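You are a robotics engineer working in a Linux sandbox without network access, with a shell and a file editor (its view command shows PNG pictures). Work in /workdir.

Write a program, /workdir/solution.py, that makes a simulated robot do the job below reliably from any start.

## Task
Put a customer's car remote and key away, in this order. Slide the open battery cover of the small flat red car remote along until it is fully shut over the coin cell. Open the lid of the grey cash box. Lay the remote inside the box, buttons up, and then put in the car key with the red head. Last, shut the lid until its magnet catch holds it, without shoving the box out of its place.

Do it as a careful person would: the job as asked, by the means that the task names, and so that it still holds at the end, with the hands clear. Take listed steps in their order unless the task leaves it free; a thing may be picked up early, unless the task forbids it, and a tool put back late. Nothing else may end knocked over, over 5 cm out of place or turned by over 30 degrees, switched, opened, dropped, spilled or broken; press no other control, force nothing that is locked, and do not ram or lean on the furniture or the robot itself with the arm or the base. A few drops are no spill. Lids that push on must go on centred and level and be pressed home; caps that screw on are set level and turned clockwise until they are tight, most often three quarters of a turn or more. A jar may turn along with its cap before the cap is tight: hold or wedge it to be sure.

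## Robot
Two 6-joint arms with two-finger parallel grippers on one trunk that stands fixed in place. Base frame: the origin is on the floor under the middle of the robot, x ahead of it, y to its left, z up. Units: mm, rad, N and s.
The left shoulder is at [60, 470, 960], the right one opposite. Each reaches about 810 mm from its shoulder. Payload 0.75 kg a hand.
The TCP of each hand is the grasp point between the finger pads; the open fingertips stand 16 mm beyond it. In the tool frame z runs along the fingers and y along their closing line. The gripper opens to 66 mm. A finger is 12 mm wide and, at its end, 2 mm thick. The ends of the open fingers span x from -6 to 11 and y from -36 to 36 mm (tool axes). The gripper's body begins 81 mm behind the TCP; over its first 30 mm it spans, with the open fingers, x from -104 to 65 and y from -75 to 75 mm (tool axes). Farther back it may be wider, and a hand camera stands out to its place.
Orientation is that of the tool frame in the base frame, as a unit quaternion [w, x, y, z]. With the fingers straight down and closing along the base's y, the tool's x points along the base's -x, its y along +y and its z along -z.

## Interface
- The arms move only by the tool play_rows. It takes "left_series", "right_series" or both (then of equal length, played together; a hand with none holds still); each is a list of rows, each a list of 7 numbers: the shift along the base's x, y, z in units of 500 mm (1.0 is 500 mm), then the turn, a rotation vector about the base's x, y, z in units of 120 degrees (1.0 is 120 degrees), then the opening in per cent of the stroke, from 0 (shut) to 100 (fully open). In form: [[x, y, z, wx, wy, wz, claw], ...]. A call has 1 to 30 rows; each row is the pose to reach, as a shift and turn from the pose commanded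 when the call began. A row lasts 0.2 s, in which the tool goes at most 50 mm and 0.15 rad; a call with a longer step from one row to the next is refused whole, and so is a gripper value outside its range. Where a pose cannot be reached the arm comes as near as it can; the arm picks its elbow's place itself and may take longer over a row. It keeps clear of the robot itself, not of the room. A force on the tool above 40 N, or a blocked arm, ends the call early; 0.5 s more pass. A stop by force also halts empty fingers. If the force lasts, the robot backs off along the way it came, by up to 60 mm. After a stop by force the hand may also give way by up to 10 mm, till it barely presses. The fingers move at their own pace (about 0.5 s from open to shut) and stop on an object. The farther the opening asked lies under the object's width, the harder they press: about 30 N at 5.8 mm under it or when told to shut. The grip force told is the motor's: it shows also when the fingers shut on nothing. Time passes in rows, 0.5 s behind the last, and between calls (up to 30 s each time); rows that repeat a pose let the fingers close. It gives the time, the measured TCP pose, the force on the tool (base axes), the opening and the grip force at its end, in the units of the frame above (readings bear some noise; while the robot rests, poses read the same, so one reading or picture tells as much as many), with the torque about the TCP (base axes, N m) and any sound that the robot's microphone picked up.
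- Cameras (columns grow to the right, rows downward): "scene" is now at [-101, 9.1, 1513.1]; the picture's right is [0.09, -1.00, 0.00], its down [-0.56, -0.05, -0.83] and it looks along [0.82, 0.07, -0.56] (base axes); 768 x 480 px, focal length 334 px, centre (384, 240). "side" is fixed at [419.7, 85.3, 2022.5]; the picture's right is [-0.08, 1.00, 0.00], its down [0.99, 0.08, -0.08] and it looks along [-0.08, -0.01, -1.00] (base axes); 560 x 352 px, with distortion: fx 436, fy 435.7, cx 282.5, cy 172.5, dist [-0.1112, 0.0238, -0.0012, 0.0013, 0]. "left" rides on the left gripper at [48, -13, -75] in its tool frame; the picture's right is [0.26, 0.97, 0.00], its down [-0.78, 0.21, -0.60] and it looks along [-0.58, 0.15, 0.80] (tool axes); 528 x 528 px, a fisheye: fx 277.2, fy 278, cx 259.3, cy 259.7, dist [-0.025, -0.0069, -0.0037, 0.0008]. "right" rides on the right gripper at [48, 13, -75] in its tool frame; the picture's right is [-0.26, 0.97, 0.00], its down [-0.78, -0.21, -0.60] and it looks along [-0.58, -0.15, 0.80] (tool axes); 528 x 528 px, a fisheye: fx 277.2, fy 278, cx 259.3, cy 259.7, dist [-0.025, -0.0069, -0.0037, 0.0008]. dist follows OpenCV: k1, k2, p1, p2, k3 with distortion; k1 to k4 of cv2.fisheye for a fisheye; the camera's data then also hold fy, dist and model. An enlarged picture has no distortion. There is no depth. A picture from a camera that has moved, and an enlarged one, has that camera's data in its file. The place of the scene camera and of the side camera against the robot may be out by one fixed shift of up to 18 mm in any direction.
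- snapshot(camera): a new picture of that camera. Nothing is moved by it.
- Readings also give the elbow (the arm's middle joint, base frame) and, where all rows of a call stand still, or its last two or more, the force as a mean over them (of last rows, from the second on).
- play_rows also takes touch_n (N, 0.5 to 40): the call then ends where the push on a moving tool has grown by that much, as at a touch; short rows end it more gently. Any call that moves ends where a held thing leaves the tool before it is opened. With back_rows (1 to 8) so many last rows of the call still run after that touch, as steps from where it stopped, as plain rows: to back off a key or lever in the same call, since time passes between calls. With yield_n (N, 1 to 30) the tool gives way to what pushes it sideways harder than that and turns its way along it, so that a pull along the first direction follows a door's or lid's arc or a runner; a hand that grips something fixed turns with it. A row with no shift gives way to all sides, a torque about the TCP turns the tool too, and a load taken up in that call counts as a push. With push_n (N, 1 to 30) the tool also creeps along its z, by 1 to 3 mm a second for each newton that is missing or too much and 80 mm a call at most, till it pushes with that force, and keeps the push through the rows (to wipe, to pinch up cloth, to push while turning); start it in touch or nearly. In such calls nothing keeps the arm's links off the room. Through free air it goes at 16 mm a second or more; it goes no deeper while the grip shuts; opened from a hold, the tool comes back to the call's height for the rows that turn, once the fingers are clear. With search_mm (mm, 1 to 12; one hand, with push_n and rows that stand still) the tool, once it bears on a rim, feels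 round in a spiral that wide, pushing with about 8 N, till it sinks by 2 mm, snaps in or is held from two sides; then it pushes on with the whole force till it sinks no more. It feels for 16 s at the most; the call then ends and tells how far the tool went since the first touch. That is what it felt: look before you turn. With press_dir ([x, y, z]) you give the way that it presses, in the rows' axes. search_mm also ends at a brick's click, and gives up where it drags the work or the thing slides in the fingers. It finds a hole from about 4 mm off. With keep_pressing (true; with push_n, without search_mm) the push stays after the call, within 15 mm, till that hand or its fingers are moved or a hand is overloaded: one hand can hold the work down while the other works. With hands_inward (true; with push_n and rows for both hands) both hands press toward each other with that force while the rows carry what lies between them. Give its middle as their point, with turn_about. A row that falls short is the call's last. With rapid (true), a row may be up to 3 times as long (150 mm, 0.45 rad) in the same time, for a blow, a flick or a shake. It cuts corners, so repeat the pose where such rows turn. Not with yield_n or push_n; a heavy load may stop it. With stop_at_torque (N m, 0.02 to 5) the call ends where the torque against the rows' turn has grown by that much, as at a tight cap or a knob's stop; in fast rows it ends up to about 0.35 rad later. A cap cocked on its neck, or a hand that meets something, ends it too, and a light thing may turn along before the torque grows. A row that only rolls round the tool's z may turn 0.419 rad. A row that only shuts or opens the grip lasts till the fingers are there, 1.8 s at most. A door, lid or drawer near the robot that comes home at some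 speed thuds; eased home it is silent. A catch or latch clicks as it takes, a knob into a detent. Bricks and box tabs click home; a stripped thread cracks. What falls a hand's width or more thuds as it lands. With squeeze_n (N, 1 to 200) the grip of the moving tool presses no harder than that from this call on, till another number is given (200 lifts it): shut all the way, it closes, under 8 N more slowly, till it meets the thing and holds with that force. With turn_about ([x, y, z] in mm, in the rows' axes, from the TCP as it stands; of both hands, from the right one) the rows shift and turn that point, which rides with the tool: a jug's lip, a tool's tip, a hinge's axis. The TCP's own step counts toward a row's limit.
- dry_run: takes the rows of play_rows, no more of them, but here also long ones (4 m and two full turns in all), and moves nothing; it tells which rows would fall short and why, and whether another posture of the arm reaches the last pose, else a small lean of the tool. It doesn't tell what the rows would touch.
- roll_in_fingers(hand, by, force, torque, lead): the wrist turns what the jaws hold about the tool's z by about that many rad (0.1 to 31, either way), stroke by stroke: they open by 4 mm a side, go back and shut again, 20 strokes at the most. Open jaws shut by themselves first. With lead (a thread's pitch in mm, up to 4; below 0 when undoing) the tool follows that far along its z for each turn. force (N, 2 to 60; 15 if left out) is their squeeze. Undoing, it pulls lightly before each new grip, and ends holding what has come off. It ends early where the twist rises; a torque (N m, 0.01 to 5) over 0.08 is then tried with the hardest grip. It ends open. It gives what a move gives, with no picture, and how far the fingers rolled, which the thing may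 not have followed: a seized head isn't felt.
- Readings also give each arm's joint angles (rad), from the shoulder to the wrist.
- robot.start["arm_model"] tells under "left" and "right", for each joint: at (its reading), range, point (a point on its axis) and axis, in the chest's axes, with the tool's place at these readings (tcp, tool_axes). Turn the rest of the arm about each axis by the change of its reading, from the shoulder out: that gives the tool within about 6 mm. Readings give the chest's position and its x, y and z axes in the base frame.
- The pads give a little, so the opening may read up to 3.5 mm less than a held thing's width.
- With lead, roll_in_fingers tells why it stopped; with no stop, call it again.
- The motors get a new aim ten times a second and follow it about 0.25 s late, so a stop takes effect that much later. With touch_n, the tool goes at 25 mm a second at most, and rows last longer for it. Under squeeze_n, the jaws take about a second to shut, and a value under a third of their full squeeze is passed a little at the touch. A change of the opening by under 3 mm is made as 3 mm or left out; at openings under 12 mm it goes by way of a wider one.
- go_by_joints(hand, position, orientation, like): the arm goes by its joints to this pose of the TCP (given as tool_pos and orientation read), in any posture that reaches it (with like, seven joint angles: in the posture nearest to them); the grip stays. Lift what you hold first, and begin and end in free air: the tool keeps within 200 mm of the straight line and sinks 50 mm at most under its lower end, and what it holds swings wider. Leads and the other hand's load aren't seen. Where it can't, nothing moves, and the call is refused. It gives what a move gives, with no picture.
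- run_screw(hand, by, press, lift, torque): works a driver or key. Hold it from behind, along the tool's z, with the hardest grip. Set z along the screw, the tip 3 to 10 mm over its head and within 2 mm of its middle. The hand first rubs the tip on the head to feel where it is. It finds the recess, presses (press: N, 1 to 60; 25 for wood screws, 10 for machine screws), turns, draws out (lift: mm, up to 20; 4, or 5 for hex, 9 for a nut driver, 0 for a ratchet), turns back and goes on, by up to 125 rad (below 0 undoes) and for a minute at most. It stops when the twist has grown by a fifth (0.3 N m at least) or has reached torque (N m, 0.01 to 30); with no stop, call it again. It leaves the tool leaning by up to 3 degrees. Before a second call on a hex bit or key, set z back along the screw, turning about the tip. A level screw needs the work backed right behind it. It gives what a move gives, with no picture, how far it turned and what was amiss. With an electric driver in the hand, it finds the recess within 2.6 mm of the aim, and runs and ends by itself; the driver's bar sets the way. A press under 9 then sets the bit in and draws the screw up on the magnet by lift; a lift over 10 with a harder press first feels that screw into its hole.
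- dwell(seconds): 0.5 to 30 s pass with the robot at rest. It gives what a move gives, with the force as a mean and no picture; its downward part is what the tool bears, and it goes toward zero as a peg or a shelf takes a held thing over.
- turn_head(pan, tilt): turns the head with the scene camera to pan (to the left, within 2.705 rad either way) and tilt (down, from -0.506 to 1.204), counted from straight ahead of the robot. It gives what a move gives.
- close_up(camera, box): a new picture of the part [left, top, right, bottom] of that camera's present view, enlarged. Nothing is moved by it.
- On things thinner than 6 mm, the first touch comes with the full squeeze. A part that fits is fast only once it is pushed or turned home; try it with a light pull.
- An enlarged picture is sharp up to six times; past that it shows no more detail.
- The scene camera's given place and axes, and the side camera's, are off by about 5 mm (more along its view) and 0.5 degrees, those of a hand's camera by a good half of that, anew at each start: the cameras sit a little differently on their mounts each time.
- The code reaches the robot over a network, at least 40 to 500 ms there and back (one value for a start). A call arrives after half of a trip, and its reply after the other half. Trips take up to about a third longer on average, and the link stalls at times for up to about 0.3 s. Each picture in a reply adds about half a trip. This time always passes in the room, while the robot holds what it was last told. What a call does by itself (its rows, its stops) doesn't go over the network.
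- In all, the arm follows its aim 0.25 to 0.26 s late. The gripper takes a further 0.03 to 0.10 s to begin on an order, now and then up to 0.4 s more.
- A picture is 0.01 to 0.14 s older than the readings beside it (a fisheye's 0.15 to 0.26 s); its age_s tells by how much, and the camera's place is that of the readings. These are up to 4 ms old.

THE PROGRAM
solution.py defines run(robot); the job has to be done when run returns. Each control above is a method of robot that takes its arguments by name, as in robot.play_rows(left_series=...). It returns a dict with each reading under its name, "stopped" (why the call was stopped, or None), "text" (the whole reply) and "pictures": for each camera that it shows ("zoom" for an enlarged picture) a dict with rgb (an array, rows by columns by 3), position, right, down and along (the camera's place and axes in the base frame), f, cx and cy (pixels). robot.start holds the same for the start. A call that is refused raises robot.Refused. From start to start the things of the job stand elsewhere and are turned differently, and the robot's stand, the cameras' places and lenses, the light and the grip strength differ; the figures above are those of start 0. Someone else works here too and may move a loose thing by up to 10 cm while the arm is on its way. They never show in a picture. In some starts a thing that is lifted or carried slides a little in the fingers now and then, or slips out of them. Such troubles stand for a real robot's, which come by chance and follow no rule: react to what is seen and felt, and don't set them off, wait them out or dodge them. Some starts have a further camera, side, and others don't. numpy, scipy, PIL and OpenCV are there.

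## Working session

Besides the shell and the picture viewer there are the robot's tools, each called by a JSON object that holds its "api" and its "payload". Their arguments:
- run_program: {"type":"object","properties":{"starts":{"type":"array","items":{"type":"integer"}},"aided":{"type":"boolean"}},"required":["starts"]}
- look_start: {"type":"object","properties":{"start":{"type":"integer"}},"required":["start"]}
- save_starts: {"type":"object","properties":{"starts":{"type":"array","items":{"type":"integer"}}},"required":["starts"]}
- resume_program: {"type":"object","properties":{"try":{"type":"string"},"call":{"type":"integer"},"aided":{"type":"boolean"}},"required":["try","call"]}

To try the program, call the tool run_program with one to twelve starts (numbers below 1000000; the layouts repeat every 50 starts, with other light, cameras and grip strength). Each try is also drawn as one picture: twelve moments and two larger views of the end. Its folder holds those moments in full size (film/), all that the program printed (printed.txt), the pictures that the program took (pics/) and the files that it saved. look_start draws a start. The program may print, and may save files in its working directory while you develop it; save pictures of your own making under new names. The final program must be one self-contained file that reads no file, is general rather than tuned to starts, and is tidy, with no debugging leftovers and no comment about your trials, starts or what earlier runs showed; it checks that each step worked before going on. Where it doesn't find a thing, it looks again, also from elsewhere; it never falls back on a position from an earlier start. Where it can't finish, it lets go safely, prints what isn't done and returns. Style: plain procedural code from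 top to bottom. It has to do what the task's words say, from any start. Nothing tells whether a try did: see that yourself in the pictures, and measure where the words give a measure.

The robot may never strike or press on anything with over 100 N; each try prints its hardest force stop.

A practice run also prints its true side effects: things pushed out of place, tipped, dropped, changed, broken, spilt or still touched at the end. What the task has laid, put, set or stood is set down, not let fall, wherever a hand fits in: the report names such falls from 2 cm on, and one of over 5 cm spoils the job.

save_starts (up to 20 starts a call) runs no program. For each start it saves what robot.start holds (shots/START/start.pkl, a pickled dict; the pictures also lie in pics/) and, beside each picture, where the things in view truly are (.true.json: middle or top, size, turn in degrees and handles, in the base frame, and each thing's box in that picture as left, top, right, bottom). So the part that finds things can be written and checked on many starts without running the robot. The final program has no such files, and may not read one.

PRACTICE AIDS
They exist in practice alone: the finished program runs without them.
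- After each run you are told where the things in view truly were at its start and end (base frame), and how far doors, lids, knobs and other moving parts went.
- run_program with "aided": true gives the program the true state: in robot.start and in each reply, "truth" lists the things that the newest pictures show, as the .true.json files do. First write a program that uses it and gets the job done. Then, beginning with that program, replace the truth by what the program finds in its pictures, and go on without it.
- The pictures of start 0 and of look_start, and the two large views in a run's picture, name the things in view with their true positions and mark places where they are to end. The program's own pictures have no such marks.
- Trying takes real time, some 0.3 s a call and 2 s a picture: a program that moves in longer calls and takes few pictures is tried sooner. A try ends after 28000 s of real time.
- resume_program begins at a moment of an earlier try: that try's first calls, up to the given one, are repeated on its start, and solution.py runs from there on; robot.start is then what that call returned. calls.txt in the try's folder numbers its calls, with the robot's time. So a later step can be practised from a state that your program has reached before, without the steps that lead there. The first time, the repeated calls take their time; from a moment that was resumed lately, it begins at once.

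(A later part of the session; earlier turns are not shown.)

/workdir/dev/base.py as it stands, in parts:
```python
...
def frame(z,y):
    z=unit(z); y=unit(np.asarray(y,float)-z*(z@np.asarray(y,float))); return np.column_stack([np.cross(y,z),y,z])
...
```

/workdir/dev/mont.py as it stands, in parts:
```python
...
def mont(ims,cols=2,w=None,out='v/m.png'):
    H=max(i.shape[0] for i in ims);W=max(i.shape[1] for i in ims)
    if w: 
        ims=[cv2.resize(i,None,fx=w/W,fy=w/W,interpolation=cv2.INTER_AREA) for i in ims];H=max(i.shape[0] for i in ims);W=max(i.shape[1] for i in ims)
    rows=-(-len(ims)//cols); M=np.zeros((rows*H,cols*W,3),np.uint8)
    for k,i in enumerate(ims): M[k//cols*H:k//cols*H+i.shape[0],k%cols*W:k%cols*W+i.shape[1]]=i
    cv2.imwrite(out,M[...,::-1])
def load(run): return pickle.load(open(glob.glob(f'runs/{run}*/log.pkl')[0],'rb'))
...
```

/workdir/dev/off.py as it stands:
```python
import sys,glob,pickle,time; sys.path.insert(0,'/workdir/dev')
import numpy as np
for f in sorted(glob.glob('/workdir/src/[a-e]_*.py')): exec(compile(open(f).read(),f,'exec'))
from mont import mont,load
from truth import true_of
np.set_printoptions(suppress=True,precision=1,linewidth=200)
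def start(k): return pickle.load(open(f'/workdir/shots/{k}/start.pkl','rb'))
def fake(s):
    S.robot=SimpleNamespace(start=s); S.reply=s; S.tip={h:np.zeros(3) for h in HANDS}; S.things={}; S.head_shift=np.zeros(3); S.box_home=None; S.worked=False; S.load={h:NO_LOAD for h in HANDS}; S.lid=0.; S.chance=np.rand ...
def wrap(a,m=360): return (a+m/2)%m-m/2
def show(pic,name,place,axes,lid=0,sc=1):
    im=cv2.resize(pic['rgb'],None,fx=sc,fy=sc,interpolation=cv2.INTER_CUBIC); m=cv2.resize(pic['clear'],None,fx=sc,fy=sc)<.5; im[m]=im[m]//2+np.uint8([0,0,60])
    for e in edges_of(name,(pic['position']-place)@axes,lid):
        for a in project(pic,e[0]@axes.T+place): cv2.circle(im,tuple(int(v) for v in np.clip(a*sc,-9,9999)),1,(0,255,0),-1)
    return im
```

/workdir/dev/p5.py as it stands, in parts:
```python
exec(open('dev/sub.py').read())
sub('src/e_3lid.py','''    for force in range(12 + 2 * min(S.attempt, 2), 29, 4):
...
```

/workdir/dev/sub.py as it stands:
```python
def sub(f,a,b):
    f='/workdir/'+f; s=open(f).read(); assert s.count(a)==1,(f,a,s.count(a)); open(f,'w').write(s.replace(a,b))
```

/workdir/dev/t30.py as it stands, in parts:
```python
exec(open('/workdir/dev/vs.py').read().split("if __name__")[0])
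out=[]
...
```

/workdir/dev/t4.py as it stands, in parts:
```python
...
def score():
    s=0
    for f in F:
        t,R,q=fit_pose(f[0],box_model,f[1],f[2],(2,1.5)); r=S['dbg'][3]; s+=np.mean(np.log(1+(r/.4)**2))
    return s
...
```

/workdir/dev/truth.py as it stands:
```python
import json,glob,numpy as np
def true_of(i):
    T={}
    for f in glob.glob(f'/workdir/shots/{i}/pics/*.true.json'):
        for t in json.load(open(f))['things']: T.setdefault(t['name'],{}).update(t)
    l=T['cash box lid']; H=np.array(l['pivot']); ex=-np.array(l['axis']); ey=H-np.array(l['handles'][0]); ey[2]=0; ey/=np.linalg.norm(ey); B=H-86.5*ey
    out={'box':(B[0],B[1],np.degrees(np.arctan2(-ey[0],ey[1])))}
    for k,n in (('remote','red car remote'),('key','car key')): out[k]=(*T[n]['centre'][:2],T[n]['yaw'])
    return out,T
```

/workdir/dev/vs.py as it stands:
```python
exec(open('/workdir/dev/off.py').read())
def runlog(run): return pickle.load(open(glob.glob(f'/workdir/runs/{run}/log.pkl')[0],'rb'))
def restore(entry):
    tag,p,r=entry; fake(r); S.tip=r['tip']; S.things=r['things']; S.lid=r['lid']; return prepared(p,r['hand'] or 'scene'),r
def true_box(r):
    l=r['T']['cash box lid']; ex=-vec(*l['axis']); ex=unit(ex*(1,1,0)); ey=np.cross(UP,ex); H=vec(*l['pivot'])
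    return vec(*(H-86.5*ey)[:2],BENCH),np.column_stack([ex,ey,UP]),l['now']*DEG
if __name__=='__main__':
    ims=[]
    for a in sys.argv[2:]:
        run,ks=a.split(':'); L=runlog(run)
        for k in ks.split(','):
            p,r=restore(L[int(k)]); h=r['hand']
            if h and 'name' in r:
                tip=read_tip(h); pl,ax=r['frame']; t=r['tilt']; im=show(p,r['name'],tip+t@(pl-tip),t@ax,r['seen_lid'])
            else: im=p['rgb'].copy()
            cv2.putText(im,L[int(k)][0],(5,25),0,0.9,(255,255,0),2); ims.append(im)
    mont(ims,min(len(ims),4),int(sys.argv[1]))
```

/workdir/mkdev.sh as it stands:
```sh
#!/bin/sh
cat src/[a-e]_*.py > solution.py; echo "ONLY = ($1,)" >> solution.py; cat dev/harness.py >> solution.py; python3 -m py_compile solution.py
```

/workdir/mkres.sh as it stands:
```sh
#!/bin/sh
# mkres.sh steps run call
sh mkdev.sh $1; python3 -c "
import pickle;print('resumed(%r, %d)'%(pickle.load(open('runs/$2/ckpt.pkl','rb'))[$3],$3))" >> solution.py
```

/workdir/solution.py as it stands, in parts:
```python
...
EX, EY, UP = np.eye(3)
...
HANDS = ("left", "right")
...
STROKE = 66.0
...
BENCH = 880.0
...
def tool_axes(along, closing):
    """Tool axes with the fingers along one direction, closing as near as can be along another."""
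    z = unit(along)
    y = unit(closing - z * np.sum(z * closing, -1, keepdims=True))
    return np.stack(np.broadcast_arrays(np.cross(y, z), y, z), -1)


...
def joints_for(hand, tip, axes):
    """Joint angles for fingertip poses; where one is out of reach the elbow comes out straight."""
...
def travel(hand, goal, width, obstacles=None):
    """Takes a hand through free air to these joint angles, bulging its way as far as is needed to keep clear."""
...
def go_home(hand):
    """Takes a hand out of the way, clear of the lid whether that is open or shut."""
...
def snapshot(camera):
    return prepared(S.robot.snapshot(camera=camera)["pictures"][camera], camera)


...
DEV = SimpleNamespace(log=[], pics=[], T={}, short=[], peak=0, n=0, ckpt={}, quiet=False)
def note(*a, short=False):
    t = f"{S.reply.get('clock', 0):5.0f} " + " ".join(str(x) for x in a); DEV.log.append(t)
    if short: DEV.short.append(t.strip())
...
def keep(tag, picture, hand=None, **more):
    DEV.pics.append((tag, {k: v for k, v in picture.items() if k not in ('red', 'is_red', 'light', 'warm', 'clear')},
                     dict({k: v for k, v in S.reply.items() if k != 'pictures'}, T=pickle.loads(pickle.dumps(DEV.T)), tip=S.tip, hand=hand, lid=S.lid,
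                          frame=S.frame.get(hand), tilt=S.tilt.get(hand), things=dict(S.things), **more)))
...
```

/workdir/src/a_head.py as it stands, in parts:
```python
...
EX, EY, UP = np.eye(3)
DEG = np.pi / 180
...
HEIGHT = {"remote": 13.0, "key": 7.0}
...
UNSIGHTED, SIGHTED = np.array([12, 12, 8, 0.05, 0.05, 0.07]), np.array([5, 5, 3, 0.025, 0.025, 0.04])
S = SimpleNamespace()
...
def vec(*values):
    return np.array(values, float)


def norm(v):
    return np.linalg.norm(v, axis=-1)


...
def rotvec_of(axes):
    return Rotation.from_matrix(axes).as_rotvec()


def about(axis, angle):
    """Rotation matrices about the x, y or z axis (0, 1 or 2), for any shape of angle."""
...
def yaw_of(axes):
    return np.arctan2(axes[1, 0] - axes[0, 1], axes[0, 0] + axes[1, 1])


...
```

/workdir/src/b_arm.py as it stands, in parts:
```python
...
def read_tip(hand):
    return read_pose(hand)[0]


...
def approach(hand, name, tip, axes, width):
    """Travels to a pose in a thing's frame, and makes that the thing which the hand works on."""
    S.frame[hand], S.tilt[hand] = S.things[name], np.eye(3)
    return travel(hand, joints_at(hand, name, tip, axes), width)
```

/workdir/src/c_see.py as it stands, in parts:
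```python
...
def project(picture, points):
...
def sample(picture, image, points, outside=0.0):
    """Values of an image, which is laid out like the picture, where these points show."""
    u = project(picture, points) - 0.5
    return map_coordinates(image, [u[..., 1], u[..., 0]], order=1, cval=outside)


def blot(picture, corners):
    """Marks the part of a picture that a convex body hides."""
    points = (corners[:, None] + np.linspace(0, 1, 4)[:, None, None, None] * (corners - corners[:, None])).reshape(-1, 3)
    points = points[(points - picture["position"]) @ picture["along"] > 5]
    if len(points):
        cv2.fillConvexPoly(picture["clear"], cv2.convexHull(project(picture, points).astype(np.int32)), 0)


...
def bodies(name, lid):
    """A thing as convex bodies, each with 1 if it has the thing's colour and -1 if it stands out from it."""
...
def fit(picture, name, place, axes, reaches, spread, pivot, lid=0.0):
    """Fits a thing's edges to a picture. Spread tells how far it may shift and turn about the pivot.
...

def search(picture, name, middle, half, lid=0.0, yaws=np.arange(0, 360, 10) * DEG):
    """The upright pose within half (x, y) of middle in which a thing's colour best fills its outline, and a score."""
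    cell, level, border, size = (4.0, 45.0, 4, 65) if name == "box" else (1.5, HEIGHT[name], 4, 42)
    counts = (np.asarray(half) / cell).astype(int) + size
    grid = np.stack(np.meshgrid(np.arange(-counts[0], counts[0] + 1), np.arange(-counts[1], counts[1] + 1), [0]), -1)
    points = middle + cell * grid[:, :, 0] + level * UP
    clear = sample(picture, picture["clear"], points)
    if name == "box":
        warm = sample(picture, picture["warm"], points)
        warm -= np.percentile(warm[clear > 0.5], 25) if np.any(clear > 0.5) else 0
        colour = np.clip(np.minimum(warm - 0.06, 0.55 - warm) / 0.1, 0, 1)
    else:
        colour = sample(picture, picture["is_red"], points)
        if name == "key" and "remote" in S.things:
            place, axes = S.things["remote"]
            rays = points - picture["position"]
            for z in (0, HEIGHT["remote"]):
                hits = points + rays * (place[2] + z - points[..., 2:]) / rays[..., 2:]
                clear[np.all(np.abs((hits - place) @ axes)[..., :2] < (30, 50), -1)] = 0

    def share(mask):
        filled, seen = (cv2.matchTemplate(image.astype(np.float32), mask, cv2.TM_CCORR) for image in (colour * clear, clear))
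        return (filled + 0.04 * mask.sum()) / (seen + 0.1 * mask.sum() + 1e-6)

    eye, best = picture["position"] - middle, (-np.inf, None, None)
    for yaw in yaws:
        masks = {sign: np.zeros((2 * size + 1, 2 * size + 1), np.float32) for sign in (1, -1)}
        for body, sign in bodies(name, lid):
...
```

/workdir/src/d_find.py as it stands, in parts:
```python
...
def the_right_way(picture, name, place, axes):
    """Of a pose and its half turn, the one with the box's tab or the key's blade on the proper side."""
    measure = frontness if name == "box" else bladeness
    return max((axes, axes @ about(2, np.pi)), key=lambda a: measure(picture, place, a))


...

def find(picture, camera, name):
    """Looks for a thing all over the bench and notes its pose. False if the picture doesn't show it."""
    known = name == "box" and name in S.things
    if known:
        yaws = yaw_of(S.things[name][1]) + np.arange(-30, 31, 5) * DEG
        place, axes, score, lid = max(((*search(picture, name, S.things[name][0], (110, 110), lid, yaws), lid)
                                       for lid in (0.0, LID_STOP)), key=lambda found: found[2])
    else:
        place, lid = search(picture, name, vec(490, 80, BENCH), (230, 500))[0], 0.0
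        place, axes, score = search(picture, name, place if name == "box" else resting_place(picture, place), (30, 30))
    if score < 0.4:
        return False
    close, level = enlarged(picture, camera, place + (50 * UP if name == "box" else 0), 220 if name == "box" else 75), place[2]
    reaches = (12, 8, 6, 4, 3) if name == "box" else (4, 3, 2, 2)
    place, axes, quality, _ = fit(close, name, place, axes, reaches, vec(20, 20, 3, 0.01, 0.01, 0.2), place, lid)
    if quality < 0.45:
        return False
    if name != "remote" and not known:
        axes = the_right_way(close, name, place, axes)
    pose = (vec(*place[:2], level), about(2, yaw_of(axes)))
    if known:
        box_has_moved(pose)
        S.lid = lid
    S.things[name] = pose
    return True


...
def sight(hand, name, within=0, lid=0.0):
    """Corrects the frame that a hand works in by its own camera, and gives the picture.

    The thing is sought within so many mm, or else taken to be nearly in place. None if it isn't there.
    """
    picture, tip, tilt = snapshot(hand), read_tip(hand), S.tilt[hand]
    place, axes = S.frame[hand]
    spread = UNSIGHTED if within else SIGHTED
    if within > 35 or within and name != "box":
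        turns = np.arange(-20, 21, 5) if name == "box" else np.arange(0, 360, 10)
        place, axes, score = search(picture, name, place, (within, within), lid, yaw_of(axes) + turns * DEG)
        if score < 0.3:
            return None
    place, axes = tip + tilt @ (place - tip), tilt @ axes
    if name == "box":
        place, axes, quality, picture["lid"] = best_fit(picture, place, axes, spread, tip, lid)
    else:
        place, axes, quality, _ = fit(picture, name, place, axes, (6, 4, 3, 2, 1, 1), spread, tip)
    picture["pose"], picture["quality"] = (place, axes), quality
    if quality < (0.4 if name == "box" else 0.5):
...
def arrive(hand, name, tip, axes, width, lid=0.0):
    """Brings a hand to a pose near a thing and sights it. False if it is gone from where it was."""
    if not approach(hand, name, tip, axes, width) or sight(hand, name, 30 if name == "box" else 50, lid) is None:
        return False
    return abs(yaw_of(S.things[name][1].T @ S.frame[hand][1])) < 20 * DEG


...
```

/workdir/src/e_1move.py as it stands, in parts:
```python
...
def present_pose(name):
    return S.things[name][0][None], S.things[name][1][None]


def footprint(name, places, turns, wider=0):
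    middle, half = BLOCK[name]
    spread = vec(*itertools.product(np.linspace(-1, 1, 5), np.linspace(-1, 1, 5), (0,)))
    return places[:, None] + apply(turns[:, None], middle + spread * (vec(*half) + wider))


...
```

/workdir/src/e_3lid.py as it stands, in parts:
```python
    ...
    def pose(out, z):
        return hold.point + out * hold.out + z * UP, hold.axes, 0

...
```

```bash
cd /workdir; cat > dev/x9.py <<'E'
exec(open('/workdir/dev/vs.py').read().split("if __name__")[0])
L=runlog('063_start104'); ims=[]
for k in (14,30,31,33):
    tag,p,r=L[k]; im=p['rgb'].copy()
    if im.shape[1]==768: im=cv2.resize(im[100:400,180:480],(528,528),interpolation=cv2.INTER_CUBIC)
    cv2.putText(im,tag,(5,25),0,0.9,(255,255,0),2); ims.append(im); print(tag, {n:(v[0].round(),round(yaw_of(v[1])/DEG)) for n,v in r['things'].items()})
mont(ims,4,440)
E
OMP_NUM_THREADS=1 python3 dev/x9.py; grep "survey\| plan " runs/063_start104/log.txt | head -8 | cut -c1-130; echo; grep " plan \|move_box" runs/063_start99/log.txt | cut -c1-150
```

```text
14_scene {'box': (array([407.,  25., 880.]), -20), 'remote': (array([ 397., -159.,  880.]), 150), 'key': (array([490., 213., 880.]), 70)}
30_scene {'box': (array([426.,  32., 880.]), -21), 'key': (array([432.,  48., 884.]), 75), 'remote': (array([464.,  19., 884.]), 159)}
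31_key {'box': (array([426.,  32., 880.]), -21), 'key': (array([432.,  48., 884.]), 75), 'remote': (array([464.,  19., 884.]), 159)}
33_key {'box': (array([425.,  32., 880.]), -21), 'key': (array([449.,  55., 884.]), -105), 'remote': (array([464.,  19., 884.]), 159)}
    1 survey#0 @3 {'b': [398, 1, -20]} lid 0 | lid -0.0 piv [443.0, 97.0, 934.0] cov 24.0 rem [398.0, -169.0, 886.0] key [501.0, 2
   21 survey#3 @11 {'b': [398, 1, -20]} lid 0 | lid -0.0 piv [443.0, 97.0, 934.0] cov 24.0 rem [398.0, -169.0, 886.0] key [501.0, 
   21 survey#4 @15 {'b': [407, 25, -20], 'r': [397, -161, 152], 'k': [490, 213, 70]} lid 0 | lid -0.0 piv [443.0, 97.0, 934.0] cov
   69 survey#14 @50 {'b': [407, 25, -20], 'r': [397, -159, 150], 'k': [490, 213, 70]} lid 0 | lid -0.0 piv [443.0, 97.0, 934.0] co
   69 plan 0.3 left hold [-129.3  -41.    -2.4] [ 4.8  0.  -8.7] tab -25.0 [ 0.   9.8 -2.1] way [ -1.  -1. 140.] [0. 5. 0. 0.]
  160 survey#24 @88 {'b': [426, 32, -21]} lid 105 | lid 105.0 piv [455.0, 103.0, 935.0] cov 0.0 rem [397.0, -167.0, 886.0] key [50
  160 survey#25 @91 {'b': [425, 32, -21], 'r': [397, -159, 150]} lid 105 | lid 105.0 piv [455.0, 103.0, 935.0] cov 0.0 rem [397.0,
  205 survey#30 @114 {'b': [426, 32, -21], 'k': [432, 48, 75]} lid 105 | lid 105.0 piv [455.0, 103.0, 934.0] cov 0.0 rem [463.0, 9

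  110 move_box off [-8.3 -3. ] -1.6
  146 move_box off [1.1 1.2] 0.3
  146 plan 10.3 right hold [-129.3  -40.7   -2.5] [ 4.8 -5.6 -6.7] tab -25.0 [-8.8  3.2 -3.4] way [ -1.  -1. 140.] [-30.   5.   0.   0.]
  251 move_box off [-6.2 -6.6] -0.3
  286 move_box off [2.2 0. ] -0.2
  286 plan 11.6 right hold [-129.3  -40.7   -2.5] [ 4.8 -5.6 -6.7] tab 25.0 [-9.2  3.3 -2.1] way [ -1.  -1. 140.] [-30.   5.   0.   0.]
  388 move_box off [-3.8 -2.7] -0.8
  388 plan 12.5 right hold [-129.3  -40.7   -2.5] [ 4.8 -5.6 -6.7] tab 25.0 [-9.2  3.3 -2.1] way [ -1.  -1. 140.] [-30.   5.   0.  20.]
  488 move_box off [-2.5 -1.9] -0.3
  488 plan 12.4 right hold [-129.3  -40.7   -2.5] [ 4.8 -5.6 -6.7] tab -25.0 [-8.8  3.2 -3.4] way [ -1.  -1. 140.] [-30.  25.   0.   0.]
  588 move_box off [-3.5 -2.3] 0.2
  588 plan 14.8 right hold [-129.3  -40.7   -2.5] [ 4.8 -5.6 -6.7] tab 25.0 [-9.2  3.3 -2.1] way [ -1.  -1. 110.] [-30.   5.   0.   0.]
  688 move_box off [-4.8 -5.3] -0.3
  688 plan 14.2 right hold [-129.3  -40.7   -2.5] [ 4.8 -5.6 -6.7] tab 25.0 [-8.5  4.9 -2.1] way [ -1.  -1. 140.] [-30.  25.   0.   0.]
  788 move_box off [-0.7 -2.9] 0.8
  788 plan 13.2 right hold [-129.3  -40.7   -2.5] [ 4.8 -5.6 -6.7] tab -25.0 [-8.8  3.2 -3.4] way [ -1.  -1. 140.] [-30.  25.   0. -20.]
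  892 move_box off [0.8 0.6] -0.1
  892 plan 13.2 right hold [-129.3  -40.7   -2.5] [ 4.8 -5.6 -6.7] tab 25.0 [-9.2  3.3 -2.1] way [ -1.  -1. 140.] [-30.   5.  30.   0.]
```

View /workdir/v/m.png

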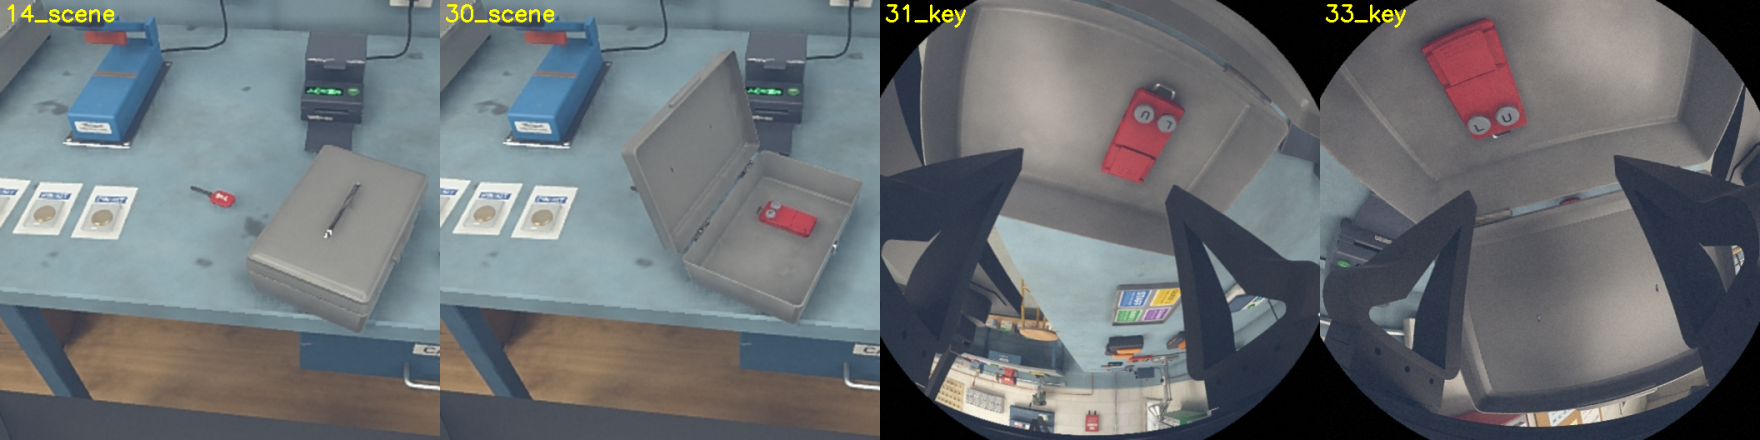

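```bash
cd /workdir; grep -v " move \| stay " runs/063_start100/log.txt | awk '/== layi-rem/{p=1} p' | head -14 | cut -c1-175; grep "survey\|remote" runs/063_start130/log.txt | head -10 | cut -c1-175; grep survey runs/063_start100/log.txt | sed -n 7,9p | cut -c1-175; OMP_NUM_THREADS=1 python3 dev/vs.py 400 063_start130:4,5,7,9 063_start100:38,39,40
```

```text
  263 == layi-rem True [514 116 6]
  269  travel l e [2.6 0.7 4. ] q [0.0, -0.14, 1.39, 0.0, 1.89, 0.0]
  275  travel l e [-1.2 -1.8  3.3] q [-0.8, 0.36, 0.73, 0.22, 1.84, -0.73]
  279  travel l e [-4.4  1.3 10.1] q [0.0, -0.14, 1.39, 0.0, 1.89, 0.0]
  279 survey#38 @154 {'b': [516, 108, 6], 'k': [599, 143, 109]} lid 105 | lid 105.0 piv [505.0, 202.0, 934.0] cov 0.0 rem [552.0, 139.0, 890.0] key [542.0, 325.0, 883.0]
  287  travel l e [ 2.6  4.6 -9.9] q [-0.39, 0.89, 0.61, -0.4, 1.3, -2.25]
  287 sight#39 key NONE q0.43 lid0 d [0. 0. 0.] tilt [0. 0. 0.] tip [18.2 -4.  88.6]
  287 carry key l c127 False
  297  travel l e [ 0.7 -3.9  1.1] q [0.0, -0.14, 1.39, 0.0, 1.89, 0.0]
  297 survey#40 @162 {'b': [532, 82, 14], 'k': [558, 303, 147]} lid 105 | lid 105.0 piv [503.0, 171.0, 934.0] cov 0.0 rem [549.0, 152.0, 890.0] key [542.0, 325.0, 883.0]
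  305  travel l e [-2.5 -2.  -7.3] q [-0.24, 0.37, 1.46, -0.22, 0.83, -2.7]
  305 sight#41 key ok q1.00 lid0 d [ 7.7  7.  -3.4] tilt [0.7 1.  0. ] tip [18.3 13.2 94.6]
  307 sight#42 key ok q1.00 lid0 d [ 5.2  6.4 -3.8] tilt [0.9 1.5 0. ] tip [ 6.2 -2.9 34.7]
  314  grip 16.0 l at [-2.5 -2.2  3.9] w24.9 g32 F[4 2 0]
    1 survey#0 @3 {'b': [492, 28, -168]} lid 0 | lid -0.0 piv [523.0, -57.0, 934.0] cov 24.0 rem [501.0, -125.0, 886.0] key [527.0, 308.0, 883.0]
   22 survey#3 @11 {'b': [493, 27, -168]} lid 0 | lid -0.0 piv [523.0, -57.0, 934.0] cov 24.0 rem [501.0, -125.0, 886.0] key [527.0, 308.0, 883.0]
   22 survey#4 @15 {'b': [500, 25, -168], 'r': [501, -128, -90], 'k': [502, 296, 27]} lid 0 | lid -0.0 piv [523.0, -57.0, 934.0] cov 24.0 rem [501.0, -125.0, 886.0] key [527.0
   30 sight#5 remote NONE q0.45 lid0 d [0. 0. 0.] tilt [0. 0. 0.] tip [15.8 13.7 96.2]
   40 survey#6 @24 {'b': [500, 25, -168], 'r': [501, -128, -90], 'k': [502, 296, 27]} lid 0 | lid -0.0 piv [523.0, -57.0, 934.0] cov 24.0 rem [501.0, -125.0, 886.0] key [527.0
   47 sight#7 remote NONE q0.28 lid0 d [0. 0. 0.] tilt [0. 0. 0.] tip [15.6 13.8 97.9]
   57 survey#8 @33 {'b': [501, 25, -168], 'r': [501, -128, -90], 'k': [502, 296, 27]} lid 0 | lid -0.0 piv [523.0, -57.0, 934.0] cov 24.0 rem [501.0, -125.0, 886.0] key [527.0
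   64 sight#9 remote ok q0.82 lid0 d [-1.8  6.9 -7. ] tilt [-6.7 -2.9  0. ] tip [ 17.8  13.1 106.5]
   67 sight#10 remote ok q0.84 lid0 d [-0.2  3.1 -5.5] tilt [-6.2 -2.9  0. ] tip [-1.7 17.  55.2]
   70 sight#12 remote ok q0.81 lid0 d [-1.3  2.7 -5.3] tilt [-4.2 -3.7  0. ] tip [-4.  -1.5 24.6]
  226 survey#32 @126 {'b': [522, 112, 6]} lid 105 | lid 105.0 piv [504.0, 203.0, 935.0] cov 0.0 rem [405.0, -112.0, 886.0] key [542.0, 325.0, 883.0]
  226 survey#33 @129 {'b': [522, 112, 6], 'r': [412, -120, -148]} lid 105 | lid 105.0 piv [504.0, 203.0, 935.0] cov 0.0 rem [405.0, -112.0, 886.0] key [542.0, 325.0, 883.0]
  279 survey#38 @154 {'b': [516, 108, 6], 'k': [599, 143, 109]} lid 105 | lid 105.0 piv [505.0, 202.0, 934.0] cov 0.0 rem [552.0, 139.0, 890.0] key [542.0, 325.0, 883.0]
```

View /workdir/v/m.png

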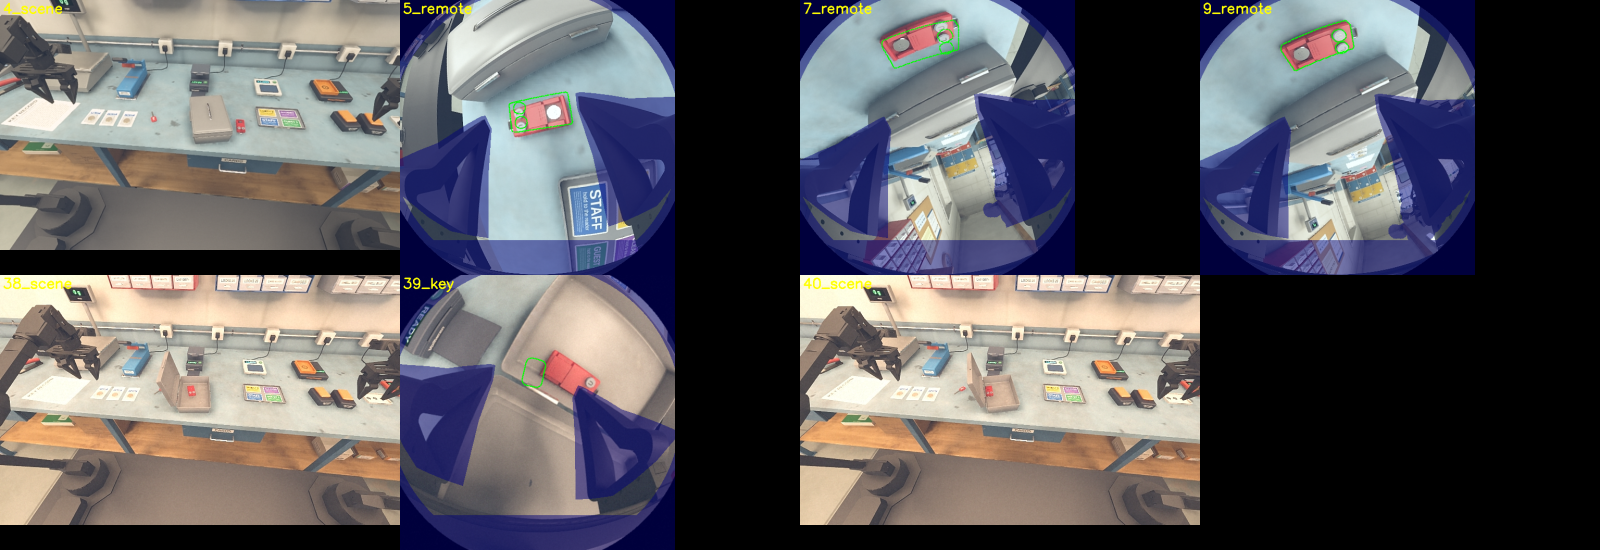

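```bash
cd /workdir; python3 - <<'E'
exec(open('dev/sub.py').read())
sub('src/c_see.py','''        if name == "key" and "remote" in S.things:
            place, axes = S.things["remote"]
            rays = points - picture["position"]
            for z in (0, HEIGHT["remote"]):
                hits = points + rays * (place[2] + z - points[..., 2:]) / rays[..., 2:]
                clear[np.all(np.abs((hits - place) @ axes)[..., :2] < (30, 50), -1)] = 0
''','')
sub('src/c_see.py','''def search(picture, name, middle, half, lid=0.0, yaws=np.arange(0, 360, 10) * DEG):
    """The upright pose within half (x, y) of middle in which a thing's colour best fills its outline, and a score."""
''','''def without(picture, name, margin):
    """The picture with a thing, and so many mm round it, marked as hidden."""
    (place, axes), picture = S.things[name], dict(picture, clear=picture["clear"].copy())
    for body, _ in bodies(name, S.lid):
        blot(picture, place + (body + margin * np.sign(body - body.mean(0)) * (1, 1, 0)) @ axes.T)
    return picture


def search(picture, name, middle, half, lid=0.0, yaws=np.arange(0, 360, 10) * DEG):
    """The upright pose within half (x, y) of middle in which a thing's colour best fills its outline, and a score."""
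    if name == "key" and "remote" in S.things:
        afar = picture.get("model") == "fisheye" and norm(picture["position"] - S.things["remote"][0]) > 280
        picture = without(picture, "remote", 45 if afar else 10)
''')
sub('src/d_find.py','''def find(picture, camera, name):
    """Looks for a thing all over the bench and notes its pose. False if the picture doesn't show it."""
''','''def behind_box(picture, name):
    """Whether the box hides any of the place where a thing was last seen."""
    points = footprint(name, *present_pose(name))
    return sample(picture, without(picture, "box", 6)["clear"], points).mean() < 0.9


def find(picture, camera, name):
    """Looks for a thing all over the bench and notes its pose. False if the picture doesn't show it.

    A thing that the box has come to hide keeps its noted pose, which the hand that goes for it checks.
    """
    if name != "box" and name in S.things and behind_box(picture, name):
        return True
''')
sub('src/d_find.py','''    """Brings a hand to a pose near a thing and sights it. False if it is gone from where it was."""
    if not approach(hand, name, tip, axes, width) or sight(hand, name, 30 if name == "box" else 50, lid) is None:
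        return False
    return abs(yaw_of(S.things[name][1].T @ S.frame[hand][1])) < 20 * DEG
''','''    """Brings a hand to a pose near a thing and sights it. False if it doesn't lie as noted; the note is then put right."""
    if not approach(hand, name, tip, axes, width):
        return False
    seen = sight(hand, name, 30 if name == "box" else 50, lid) is not None
    if seen and abs(yaw_of(S.things[name][1].T @ S.frame[hand][1])) < 20 * DEG:
        return True
    if name != "box":
        level = S.things.pop(name)[0][2]
        if seen:
            S.things[name] = (vec(*S.frame[hand][0][:2], level), S.frame[hand][1])
    return False
''')
sub('src/d_find.py','''    if name != "remote" and not known:
        axes = the_right_way(close, name, place, axes)
''','''    if name == "key" and name in S.things and norm(place - S.things[name][0]) < 35:
        axes = axes @ about(2, np.pi * (axes[:, 0] @ S.things[name][1][:, 0] < 0))
    elif name != "remote" and not known:
        axes = the_right_way(close, name, place, axes)
''')
E
cat dev/off.py | head -40; cat > dev/t32.py <<'E'
exec(open('/workdir/dev/vs.py').read().split("if __name__")[0])
import time
rows=[]
for f in sorted(glob.glob('/workdir/runs/06[03]_start*/log.pkl')):
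    L=pickle.load(open(f,'rb'))
    for k,e in enumerate(L):
        r=e[2]
        if r.get('name') in ('remote','key') and r['hand'] and (k==0 or L[k-1][2].get('name')!=r['name'] and 'zoom' not in L[k-1][0]):
            p,r=restore(e); name=r['name']; h=r['hand']; tip=read_tip(h)
            if name not in S.things: continue
            pl,ax,sc=search(p,name,S.things[name][0],(50,50),0,yaw_of(S.things[name][1])+np.arange(0,360,10)*DEG)
            q=[fit(p,name,pl,ax,re_,UNSIGHTED,tip)[2] for re_ in ((6,4,3,2,1,1),(10,8,6,4,3,2,1,1),(6,6,6,4,4,3,3,2,1,1))]
            rows.append(q)
            if min(q)<0.75: print(f.split('/')[-2],k,name,round(sc,2),np.round(q,2))
print(len(rows),np.mean(rows,0))
E
OMP_NUM_THREADS=1 python3 dev/t32.py
```

```text
import sys,glob,pickle,time; sys.path.insert(0,'/workdir/dev')
import numpy as np
for f in sorted(glob.glob('/workdir/src/[a-e]_*.py')): exec(compile(open(f).read(),f,'exec'))
from mont import mont,load
from truth import true_of
np.set_printoptions(suppress=True,precision=1,linewidth=200)
def start(k): return pickle.load(open(f'/workdir/shots/{k}/start.pkl','rb'))
def fake(s):
    S.robot=SimpleNamespace(start=s); S.reply=s; S.tip={h:np.zeros(3) for h in HANDS}; S.things={}; S.head_shift=np.zeros(3); S.box_home=None; S.worked=False; S.load={h:NO_LOAD for h in HANDS}; S.lid=0.; S.chance=np.random.default_rng(0); S.attempt=0; S.tilt={h:np.eye(3) for h in HANDS}
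def wrap(a,m=360): return (a+m/2)%m-m/2
def show(pic,name,place,axes,lid=0,sc=1):
    im=cv2.resize(pic['rgb'],None,fx=sc,fy=sc,interpolation=cv2.INTER_CUBIC); m=cv2.resize(pic['clear'],None,fx=sc,fy=sc)<.5; im[m]=im[m]//2+np.uint8([0,0,60])
    for e in edges_of(name,(pic['position']-place)@axes,lid):
        for a in project(pic,e[0]@axes.T+place): cv2.circle(im,tuple(int(v) for v in np.clip(a*sc,-9,9999)),1,(0,255,0),-1)
    return im
060_start92 5 remote 0.59 [0.7 0.7 0.7]
063_start100 39 key 0.61 [0.4 0.4 0.4]
063_start104 31 key 0.32 [0.3 0.4 0.3]
063_start104 33 key 0.32 [0.4 0.4 0.4]
063_start104 35 key 0.32 [0.3 0.4 0.3]
063_start104 37 key 0.32 [0.2 0.2 0.2]
063_start104 40 key 0.32 [0.3 0.3 0.3]
063_start104 42 key 0.32 [0.1 0.1 0.1]
063_start130 5 remote 0.51 [0.5 0.5 0.5]
063_start130 7 remote 0.38 [0.3 0.3 0.3]
90 [0.9 0.9 0.9]
```

```bash
cd /workdir; cat > dev/t33.py <<'E'
exec(open('/workdir/dev/vs.py').read().split("if __name__")[0])
L=runlog('063_start130'); ims=[]
for k in (5,7):
    p,r=restore(L[k]); name='remote'; h=r['hand']; tip=read_tip(h)
    pl,ax,sc=search(p,name,S.things[name][0],(50,50),0,yaw_of(S.things[name][1])+np.arange(0,360,10)*DEG)
    u=project(p,pl).astype(int)*3
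    crop=lambda im: im[max(u[1]-200,0):max(u[1]-200,0)+400,u[0]-200:u[0]+200]
    ims.append(crop(show(p,name,pl,ax,0,3)))
    a=fit(p,name,pl,ax,(6,4,3,2,1,1),UNSIGHTED,tip); ims.append(crop(show(p,name,a[0],a[1],0,3))); print(a[0]-pl,rotvec_of(a[1]@ax.T)/DEG,a[2])
    for m,s in (('red',2),('is_red',255)): ims.append(crop(cv2.resize(np.clip(p[m]*s,0,255).astype(np.uint8),None,fx=3,fy=3)[...,None].repeat(3,2)))
mont(ims,4,330)
E
OMP_NUM_THREADS=1 python3 dev/t33.py
```

```text
[ -3.7   0.3 -11.8] [ 0.   1.4 -4.3] 0.44680851063829785
[ 1.7 -3.4  4.9] [-0.3 -1.8  5.2] 0.2795031055900621
```

View /workdir/v/m.png

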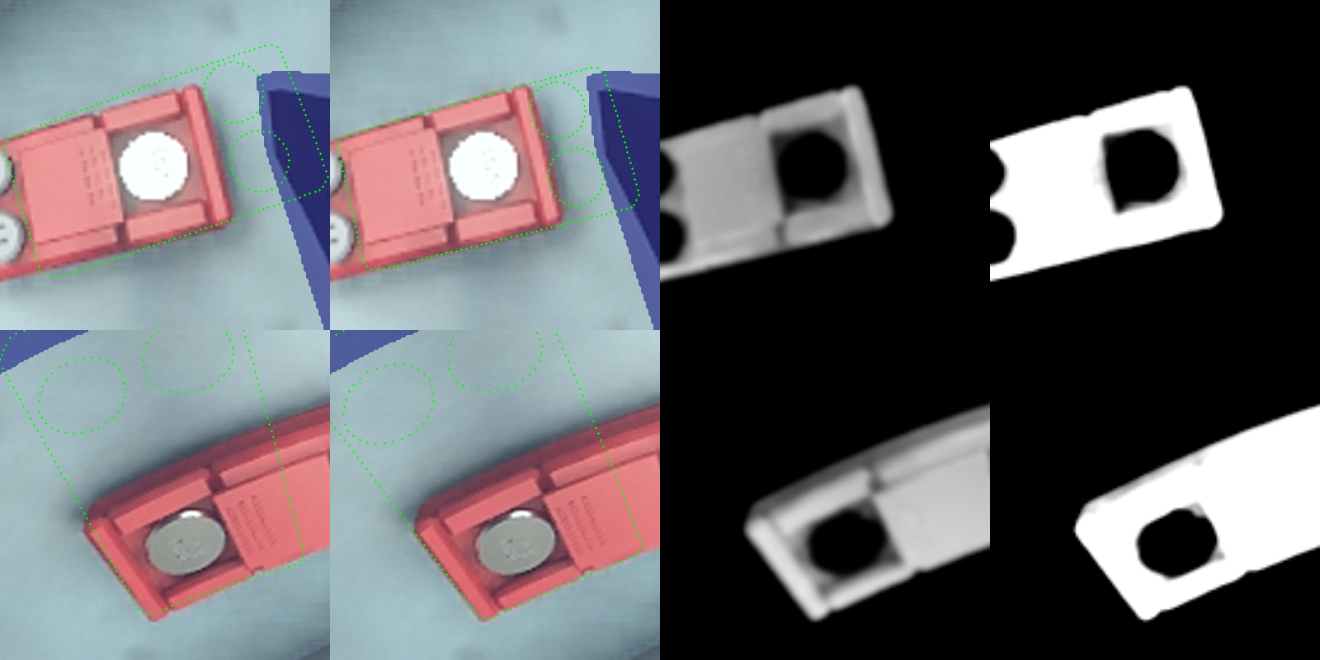

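```bash
cd /workdir; cat > dev/t33.py <<'E'
exec(open('/workdir/dev/vs.py').read().split("if __name__")[0])
L=runlog('063_start130'); ims=[]
for k in (5,7,9):
    p,r=restore(L[k]); name='remote'; h=r['hand']; tip=read_tip(h); P,A=S.things[name]
    print('eye',(p['position']-P))
    for d in (-20,-10,0,10,20,170,180,190):
        pl,ax,sc=search(p,name,P,(50,50),0,[yaw_of(A)+d*DEG]); print(d,(pl-P)@A,round(sc,2),end=' | ')
    print()
    g=np.stack(np.meshgrid(np.arange(-80,80,.5),np.arange(-80,80,.5),[13]),-1)[:,:,0]
    im=(sample(p,p['is_red'],P+g@A.T)*255).astype(np.uint8)[...,None].repeat(3,2); cv2.rectangle(im,(120,80),(200,240),(0,255,0),1); ims.append(im)
mont(ims,3,320)
E
OMP_NUM_THREADS=1 python3 dev/t33.py
```

```text
eye [ 40.7 -34.3 187.1]
-20 [-3.  -1.5  0. ] 0.31 | -10 [ 3.  -1.5  0. ] 0.31 | 0 [ 4.5 -1.5  0. ] 0.43 | 10 [ 4.5 -0.   0. ] 0.47 | 20 [ 7.5 -1.6  0. ] 0.35 | 170 [ 7.6 20.9  0. ] 0.36 | 180 [ 4.6 21.   0. ] 0.48 | 190 [ 1.6 21.   0. ] 0.51 | 
eye [   9.8 -104.5  136.5]
-20 [0.  1.5 0. ] 0.25 | -10 [10.5 -1.6  0. ] 0.31 | 0 [ 9.  -1.6  0. ] 0.34 | 10 [ 7.5 -3.1  0. ] 0.36 | 20 [9.  1.4 0. ] 0.29 | 170 [15.2 25.4  0. ] 0.25 | 180 [ 7.5 -1.6  0. ] 0.31 | 190 [ 7.5 -3.1  0. ] 0.37 | 
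eye [  9.4 -90.6 153. ]
-20 [0.  4.5 0. ] 0.29 | -10 [9.  4.4 0. ] 0.35 | 0 [9.  4.4 0. ] 0.39 | 10 [6.  4.5 0. ] 0.41 | 20 [10.5  4.4  0. ] 0.33 | 170 [10.5  4.4  0. ] 0.26 | 180 [6.  1.5 0. ] 0.34 | 190 [6. 3. 0.] 0.39 | 
```

View /workdir/v/m.png

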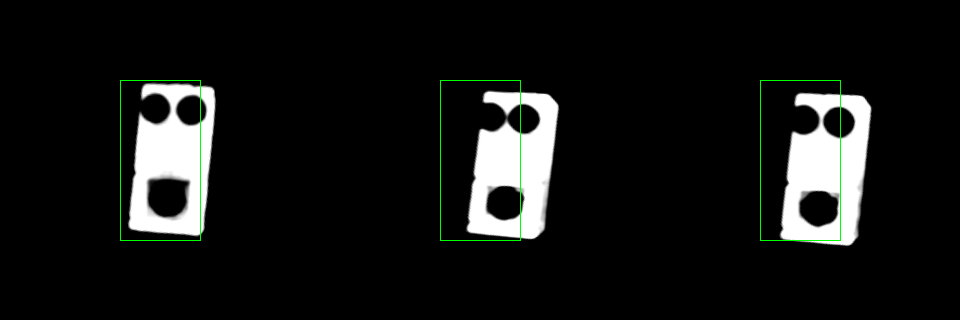

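```bash
cd /workdir; python3 - <<'E'
exec(open('dev/sub.py').read())
sub('src/d_find.py','''        turns = np.arange(-20, 21, 5) if name == "box" else np.arange(0, 360, 10)
        place, axes, score = search(picture, name, place, (within, within), lid, yaw_of(axes) + turns * DEG)
''','''        turns, rises = (np.arange(-20, 21, 5), (0,)) if name == "box" else (np.arange(0, 360, 10), (0, -12, 12))
        place, axes, score = max((search(picture, name, place + rise * UP, (within, within), lid, yaw_of(axes) + turns * DEG)
                                  for rise in rises), key=lambda found: found[2])
''')
E
cat > dev/t32.py <<'E'
exec(open('/workdir/dev/vs.py').read().split("if __name__")[0])
import time
rows=[];T=0
for f in sorted(glob.glob('/workdir/runs/06[03]_start*/log.pkl')):
    L=pickle.load(open(f,'rb'))
    for k,e in enumerate(L):
        r=e[2]
        if r.get('name') in ('remote','key') and r['hand'] and (k==0 or L[k-1][2].get('name')!=r['name'] and 'zoom' not in L[k-1][0]):
            p,r=restore(e); name=r['name']; h=r['hand']; tip=read_tip(h)
            if name not in S.things or '104' in f and k>30: continue
            t=time.time(); F=[search(p,name,S.things[name][0]+z*UP,(50,50),0,yaw_of(S.things[name][1])+np.arange(0,360,10)*DEG) for z in (0,-12,12)]; T+=time.time()-t
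            b=max(F,key=lambda f:f[2]); a=[fit(p,name,f[0],f[1],(6,4,3,2,1,1),UNSIGHTED,tip) for f in (F[0],b)]
            rows.append([F[0][2],b[2],a[0][2],a[1][2],norm(a[0][0]-a[1][0])])
            if min(rows[-1][2:4])<0.75 or rows[-1][4]>2: print(f.split('/')[-2],k,name,b[0][2],np.round(rows[-1],2).tolist(),a[1][0]-a[0][0])
print(len(rows),np.mean(rows,0).round(2).tolist(),T/len(rows))
E
OMP_NUM_THREADS=1 python3 dev/t32.py
```

```text
060_start92 5 remote 868.0 [0.59, 0.79, 0.7, 0.7, 0.34] [-0.1  0.1 -0.3]
063_start100 39 key 884.0 [0.61, 0.61, 0.43, 0.43, 0.0] [0. 0. 0.]
063_start101 31 key 868.0 [0.5, 0.62, 0.76, 1.0, 5.54] [0.6 2.6 4.8]
063_start130 5 remote 868.0 [0.51, 0.63, 0.45, 0.92, 21.35] [-21.2  -2.6   1.2]
063_start130 7 remote 868.0 [0.38, 0.57, 0.28, 0.8, 41.4] [-18.6  33.1 -16.5]
84 [0.68, 0.73, 0.93, 0.95, 0.97] 0.511981189250946
```

```bash
cd /workdir; cat > dev/views.py <<'E'

def look_only():
    S.things.pop('key', None)
    for h in HANDS: go_home(h)
    for camera, spot in (("scene", None), ("left", None), ("right", None), ("left", (380, 200)), ("right", (380, -200))):
        if spot: travel(camera, joints_for(camera, vec(*spot, BENCH + 290), tool_axes(vec(0.3, 0, -1), EY)), STROKE)
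        p = snapshot(camera); keep(f"{len(DEV.pics)}_{camera}", p, None if camera == 'scene' else camera)
        r = find(p, camera, 'key'); note(camera, spot, r, S.things.pop('key', [None])[0], search(p, 'key', vec(490, 80, BENCH), (230, 500))[::2], short=True)
        if spot: go_home(camera)
    return True
STEPS = [('looking', look_only)]
E
sh mkres.sh 3 063_start100 154; cat dev/views.py >> solution.py
```

```text
(no output)
```

{"api": "resume_program", "payload": {"try": "063_start100", "call": 154, "aided": true}}

```text
start 100: the program ran to its end; ended at 299 s after 9 calls; force stops 0; side effects: none; picture: runs/064_start100/film.png
truly, at the start (base frame, mm): red car remote battery cover middle [390.0, -64.0, 894.0], slid to 24.0 (shut 0.0, open 24.0); cash box lid middle [503.0, 106.0, 956.0], turned to -0.0 degrees (shut 0.0, open 105.0); red car remote middle [389.0, -65.0, 886.0], turned 150.0 degrees; cash box top [503.0, 108.0, 884.0], turned 5.0 degrees; car key middle [543.0, 272.0, 883.0], turned 143.0 degrees; blister pack middle [501.0, 479.0, 884.0], turned -88.0 degrees; blister pack middle [500.0, 569.0, 884.0], turned -87.0 degrees; blister pack middle [501.0, 659.0, 884.0], turned -91.0 degrees; battery pack middle [570.0, -570.0, 906.0], turned -82.0 degrees; access card middle [547.0, -322.0, 883.0], turned -91.0 degrees; battery pack middle [560.0, -680.0, 906.0], turned -95.0 degrees; card tray middle [580.0, -270.0, 886.0], turned -90.0 degrees; access card middle [613.0, -322.0, 883.0], turned -89.0 degrees; access card middle [547.0, -218.0, 883.0], turned -91.0 degrees
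truly, at the end (base frame, mm): red car remote battery cover middle [574.0, 146.0, 898.0], slid to 0.0 (shut 0.0, open 24.0); cash box lid middle [500.0, 245.0, 1014.0], turned to 105.0 degrees (shut 0.0, open 105.0); red car remote middle [552.0, 139.0, 890.0], turned -73.0 degrees; cash box top [514.0, 116.0, 884.0], turned 6.0 degrees; car key middle [542.0, 325.0, 883.0], turned 146.0 degrees; blister pack middle [501.0, 479.0, 884.0], turned -88.0 degrees; blister pack middle [500.0, 569.0, 884.0], turned -87.0 degrees; blister pack middle [501.0, 659.0, 884.0], turned -91.0 degrees; battery pack middle [570.0, -570.0, 906.0], turned -82.0 degrees; access card middle [547.0, -322.0, 883.0], turned -91.0 degrees; battery pack middle [560.0, -680.0, 906.0], turned -95.0 degrees; card tray middle [580.0, -270.0, 886.0], turned -90.0 degrees; access card middle [613.0, -322.0, 883.0], turned -89.0 degrees
truly, parts that move: red car remote battery cover slides from 0 (shut) to 24 (open) mm: 24 at the start, -0 to 24 on the way, 0 at the end; cash box lid turns from 0 (shut) to 105 (open) degrees: -0 at the start, -0 to 105 on the way, 105 at the end; red car remote unlock button slides from 0 (shut) to 2 (open) mm: -0 at the start, -0 to -0 on the way, -0 at the end; red car remote lock button slides from 0 (shut) to 2 (open) mm: -0 at the start, -0 to -0 on the way, -0 at the end; label printer print button slides from 0 (shut) to 2 (open) mm: -0 at the start, -0 to -0 on the way, -0 at the end; electronics bench cards drawer slides from 0 (shut) to 330 (open) mm: 0 at the start, 0 to 0 on the way, 0 at the end; label printer lid turns from 0 (shut) to 100 (open) degrees: -0 at the start, -0 to -0 on the way, -0 at the end; heat sealer arm turns from 0 (shut) to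 28 (open) degrees: -0 at the start, -0 to -0 on the way, -0 at the end
279 scene None False None (array([532. , 105.5, 880. ]), np.float32(0.30566168)); 279 left None False None (array([418., 359., 880.]), np.float32(0.31506535)); 279 right None False None (array([ 433., -355.,  880.]), np.float32(0.31829894)); 286 left (380, 200) False None (array([617.5, 194. , 880. ]), np.float32(0.31869832)); 294 right (380, -200) False None (array([505.,  65., 880.]), np.float32(0.31493258))
```

```bash
cd /workdir; cat > dev/t33.py <<'E'
exec(open('/workdir/dev/vs.py').read().split("if __name__")[0])
L=runlog(sys.argv[1]); ims=[]
for e in L:
    if e[2]['hand'] is None: continue
    p,r=restore(e); k=r['T']['car key']; im=show(without(p,'remote',45),'key',vec(*k['centre'][:2],BENCH),about(2,k['yaw']*DEG)); ims.append(im)
mont(ims,4,440)
E
OMP_NUM_THREADS=1 python3 dev/t33.py 064_start100
```

```text
(no output)
```

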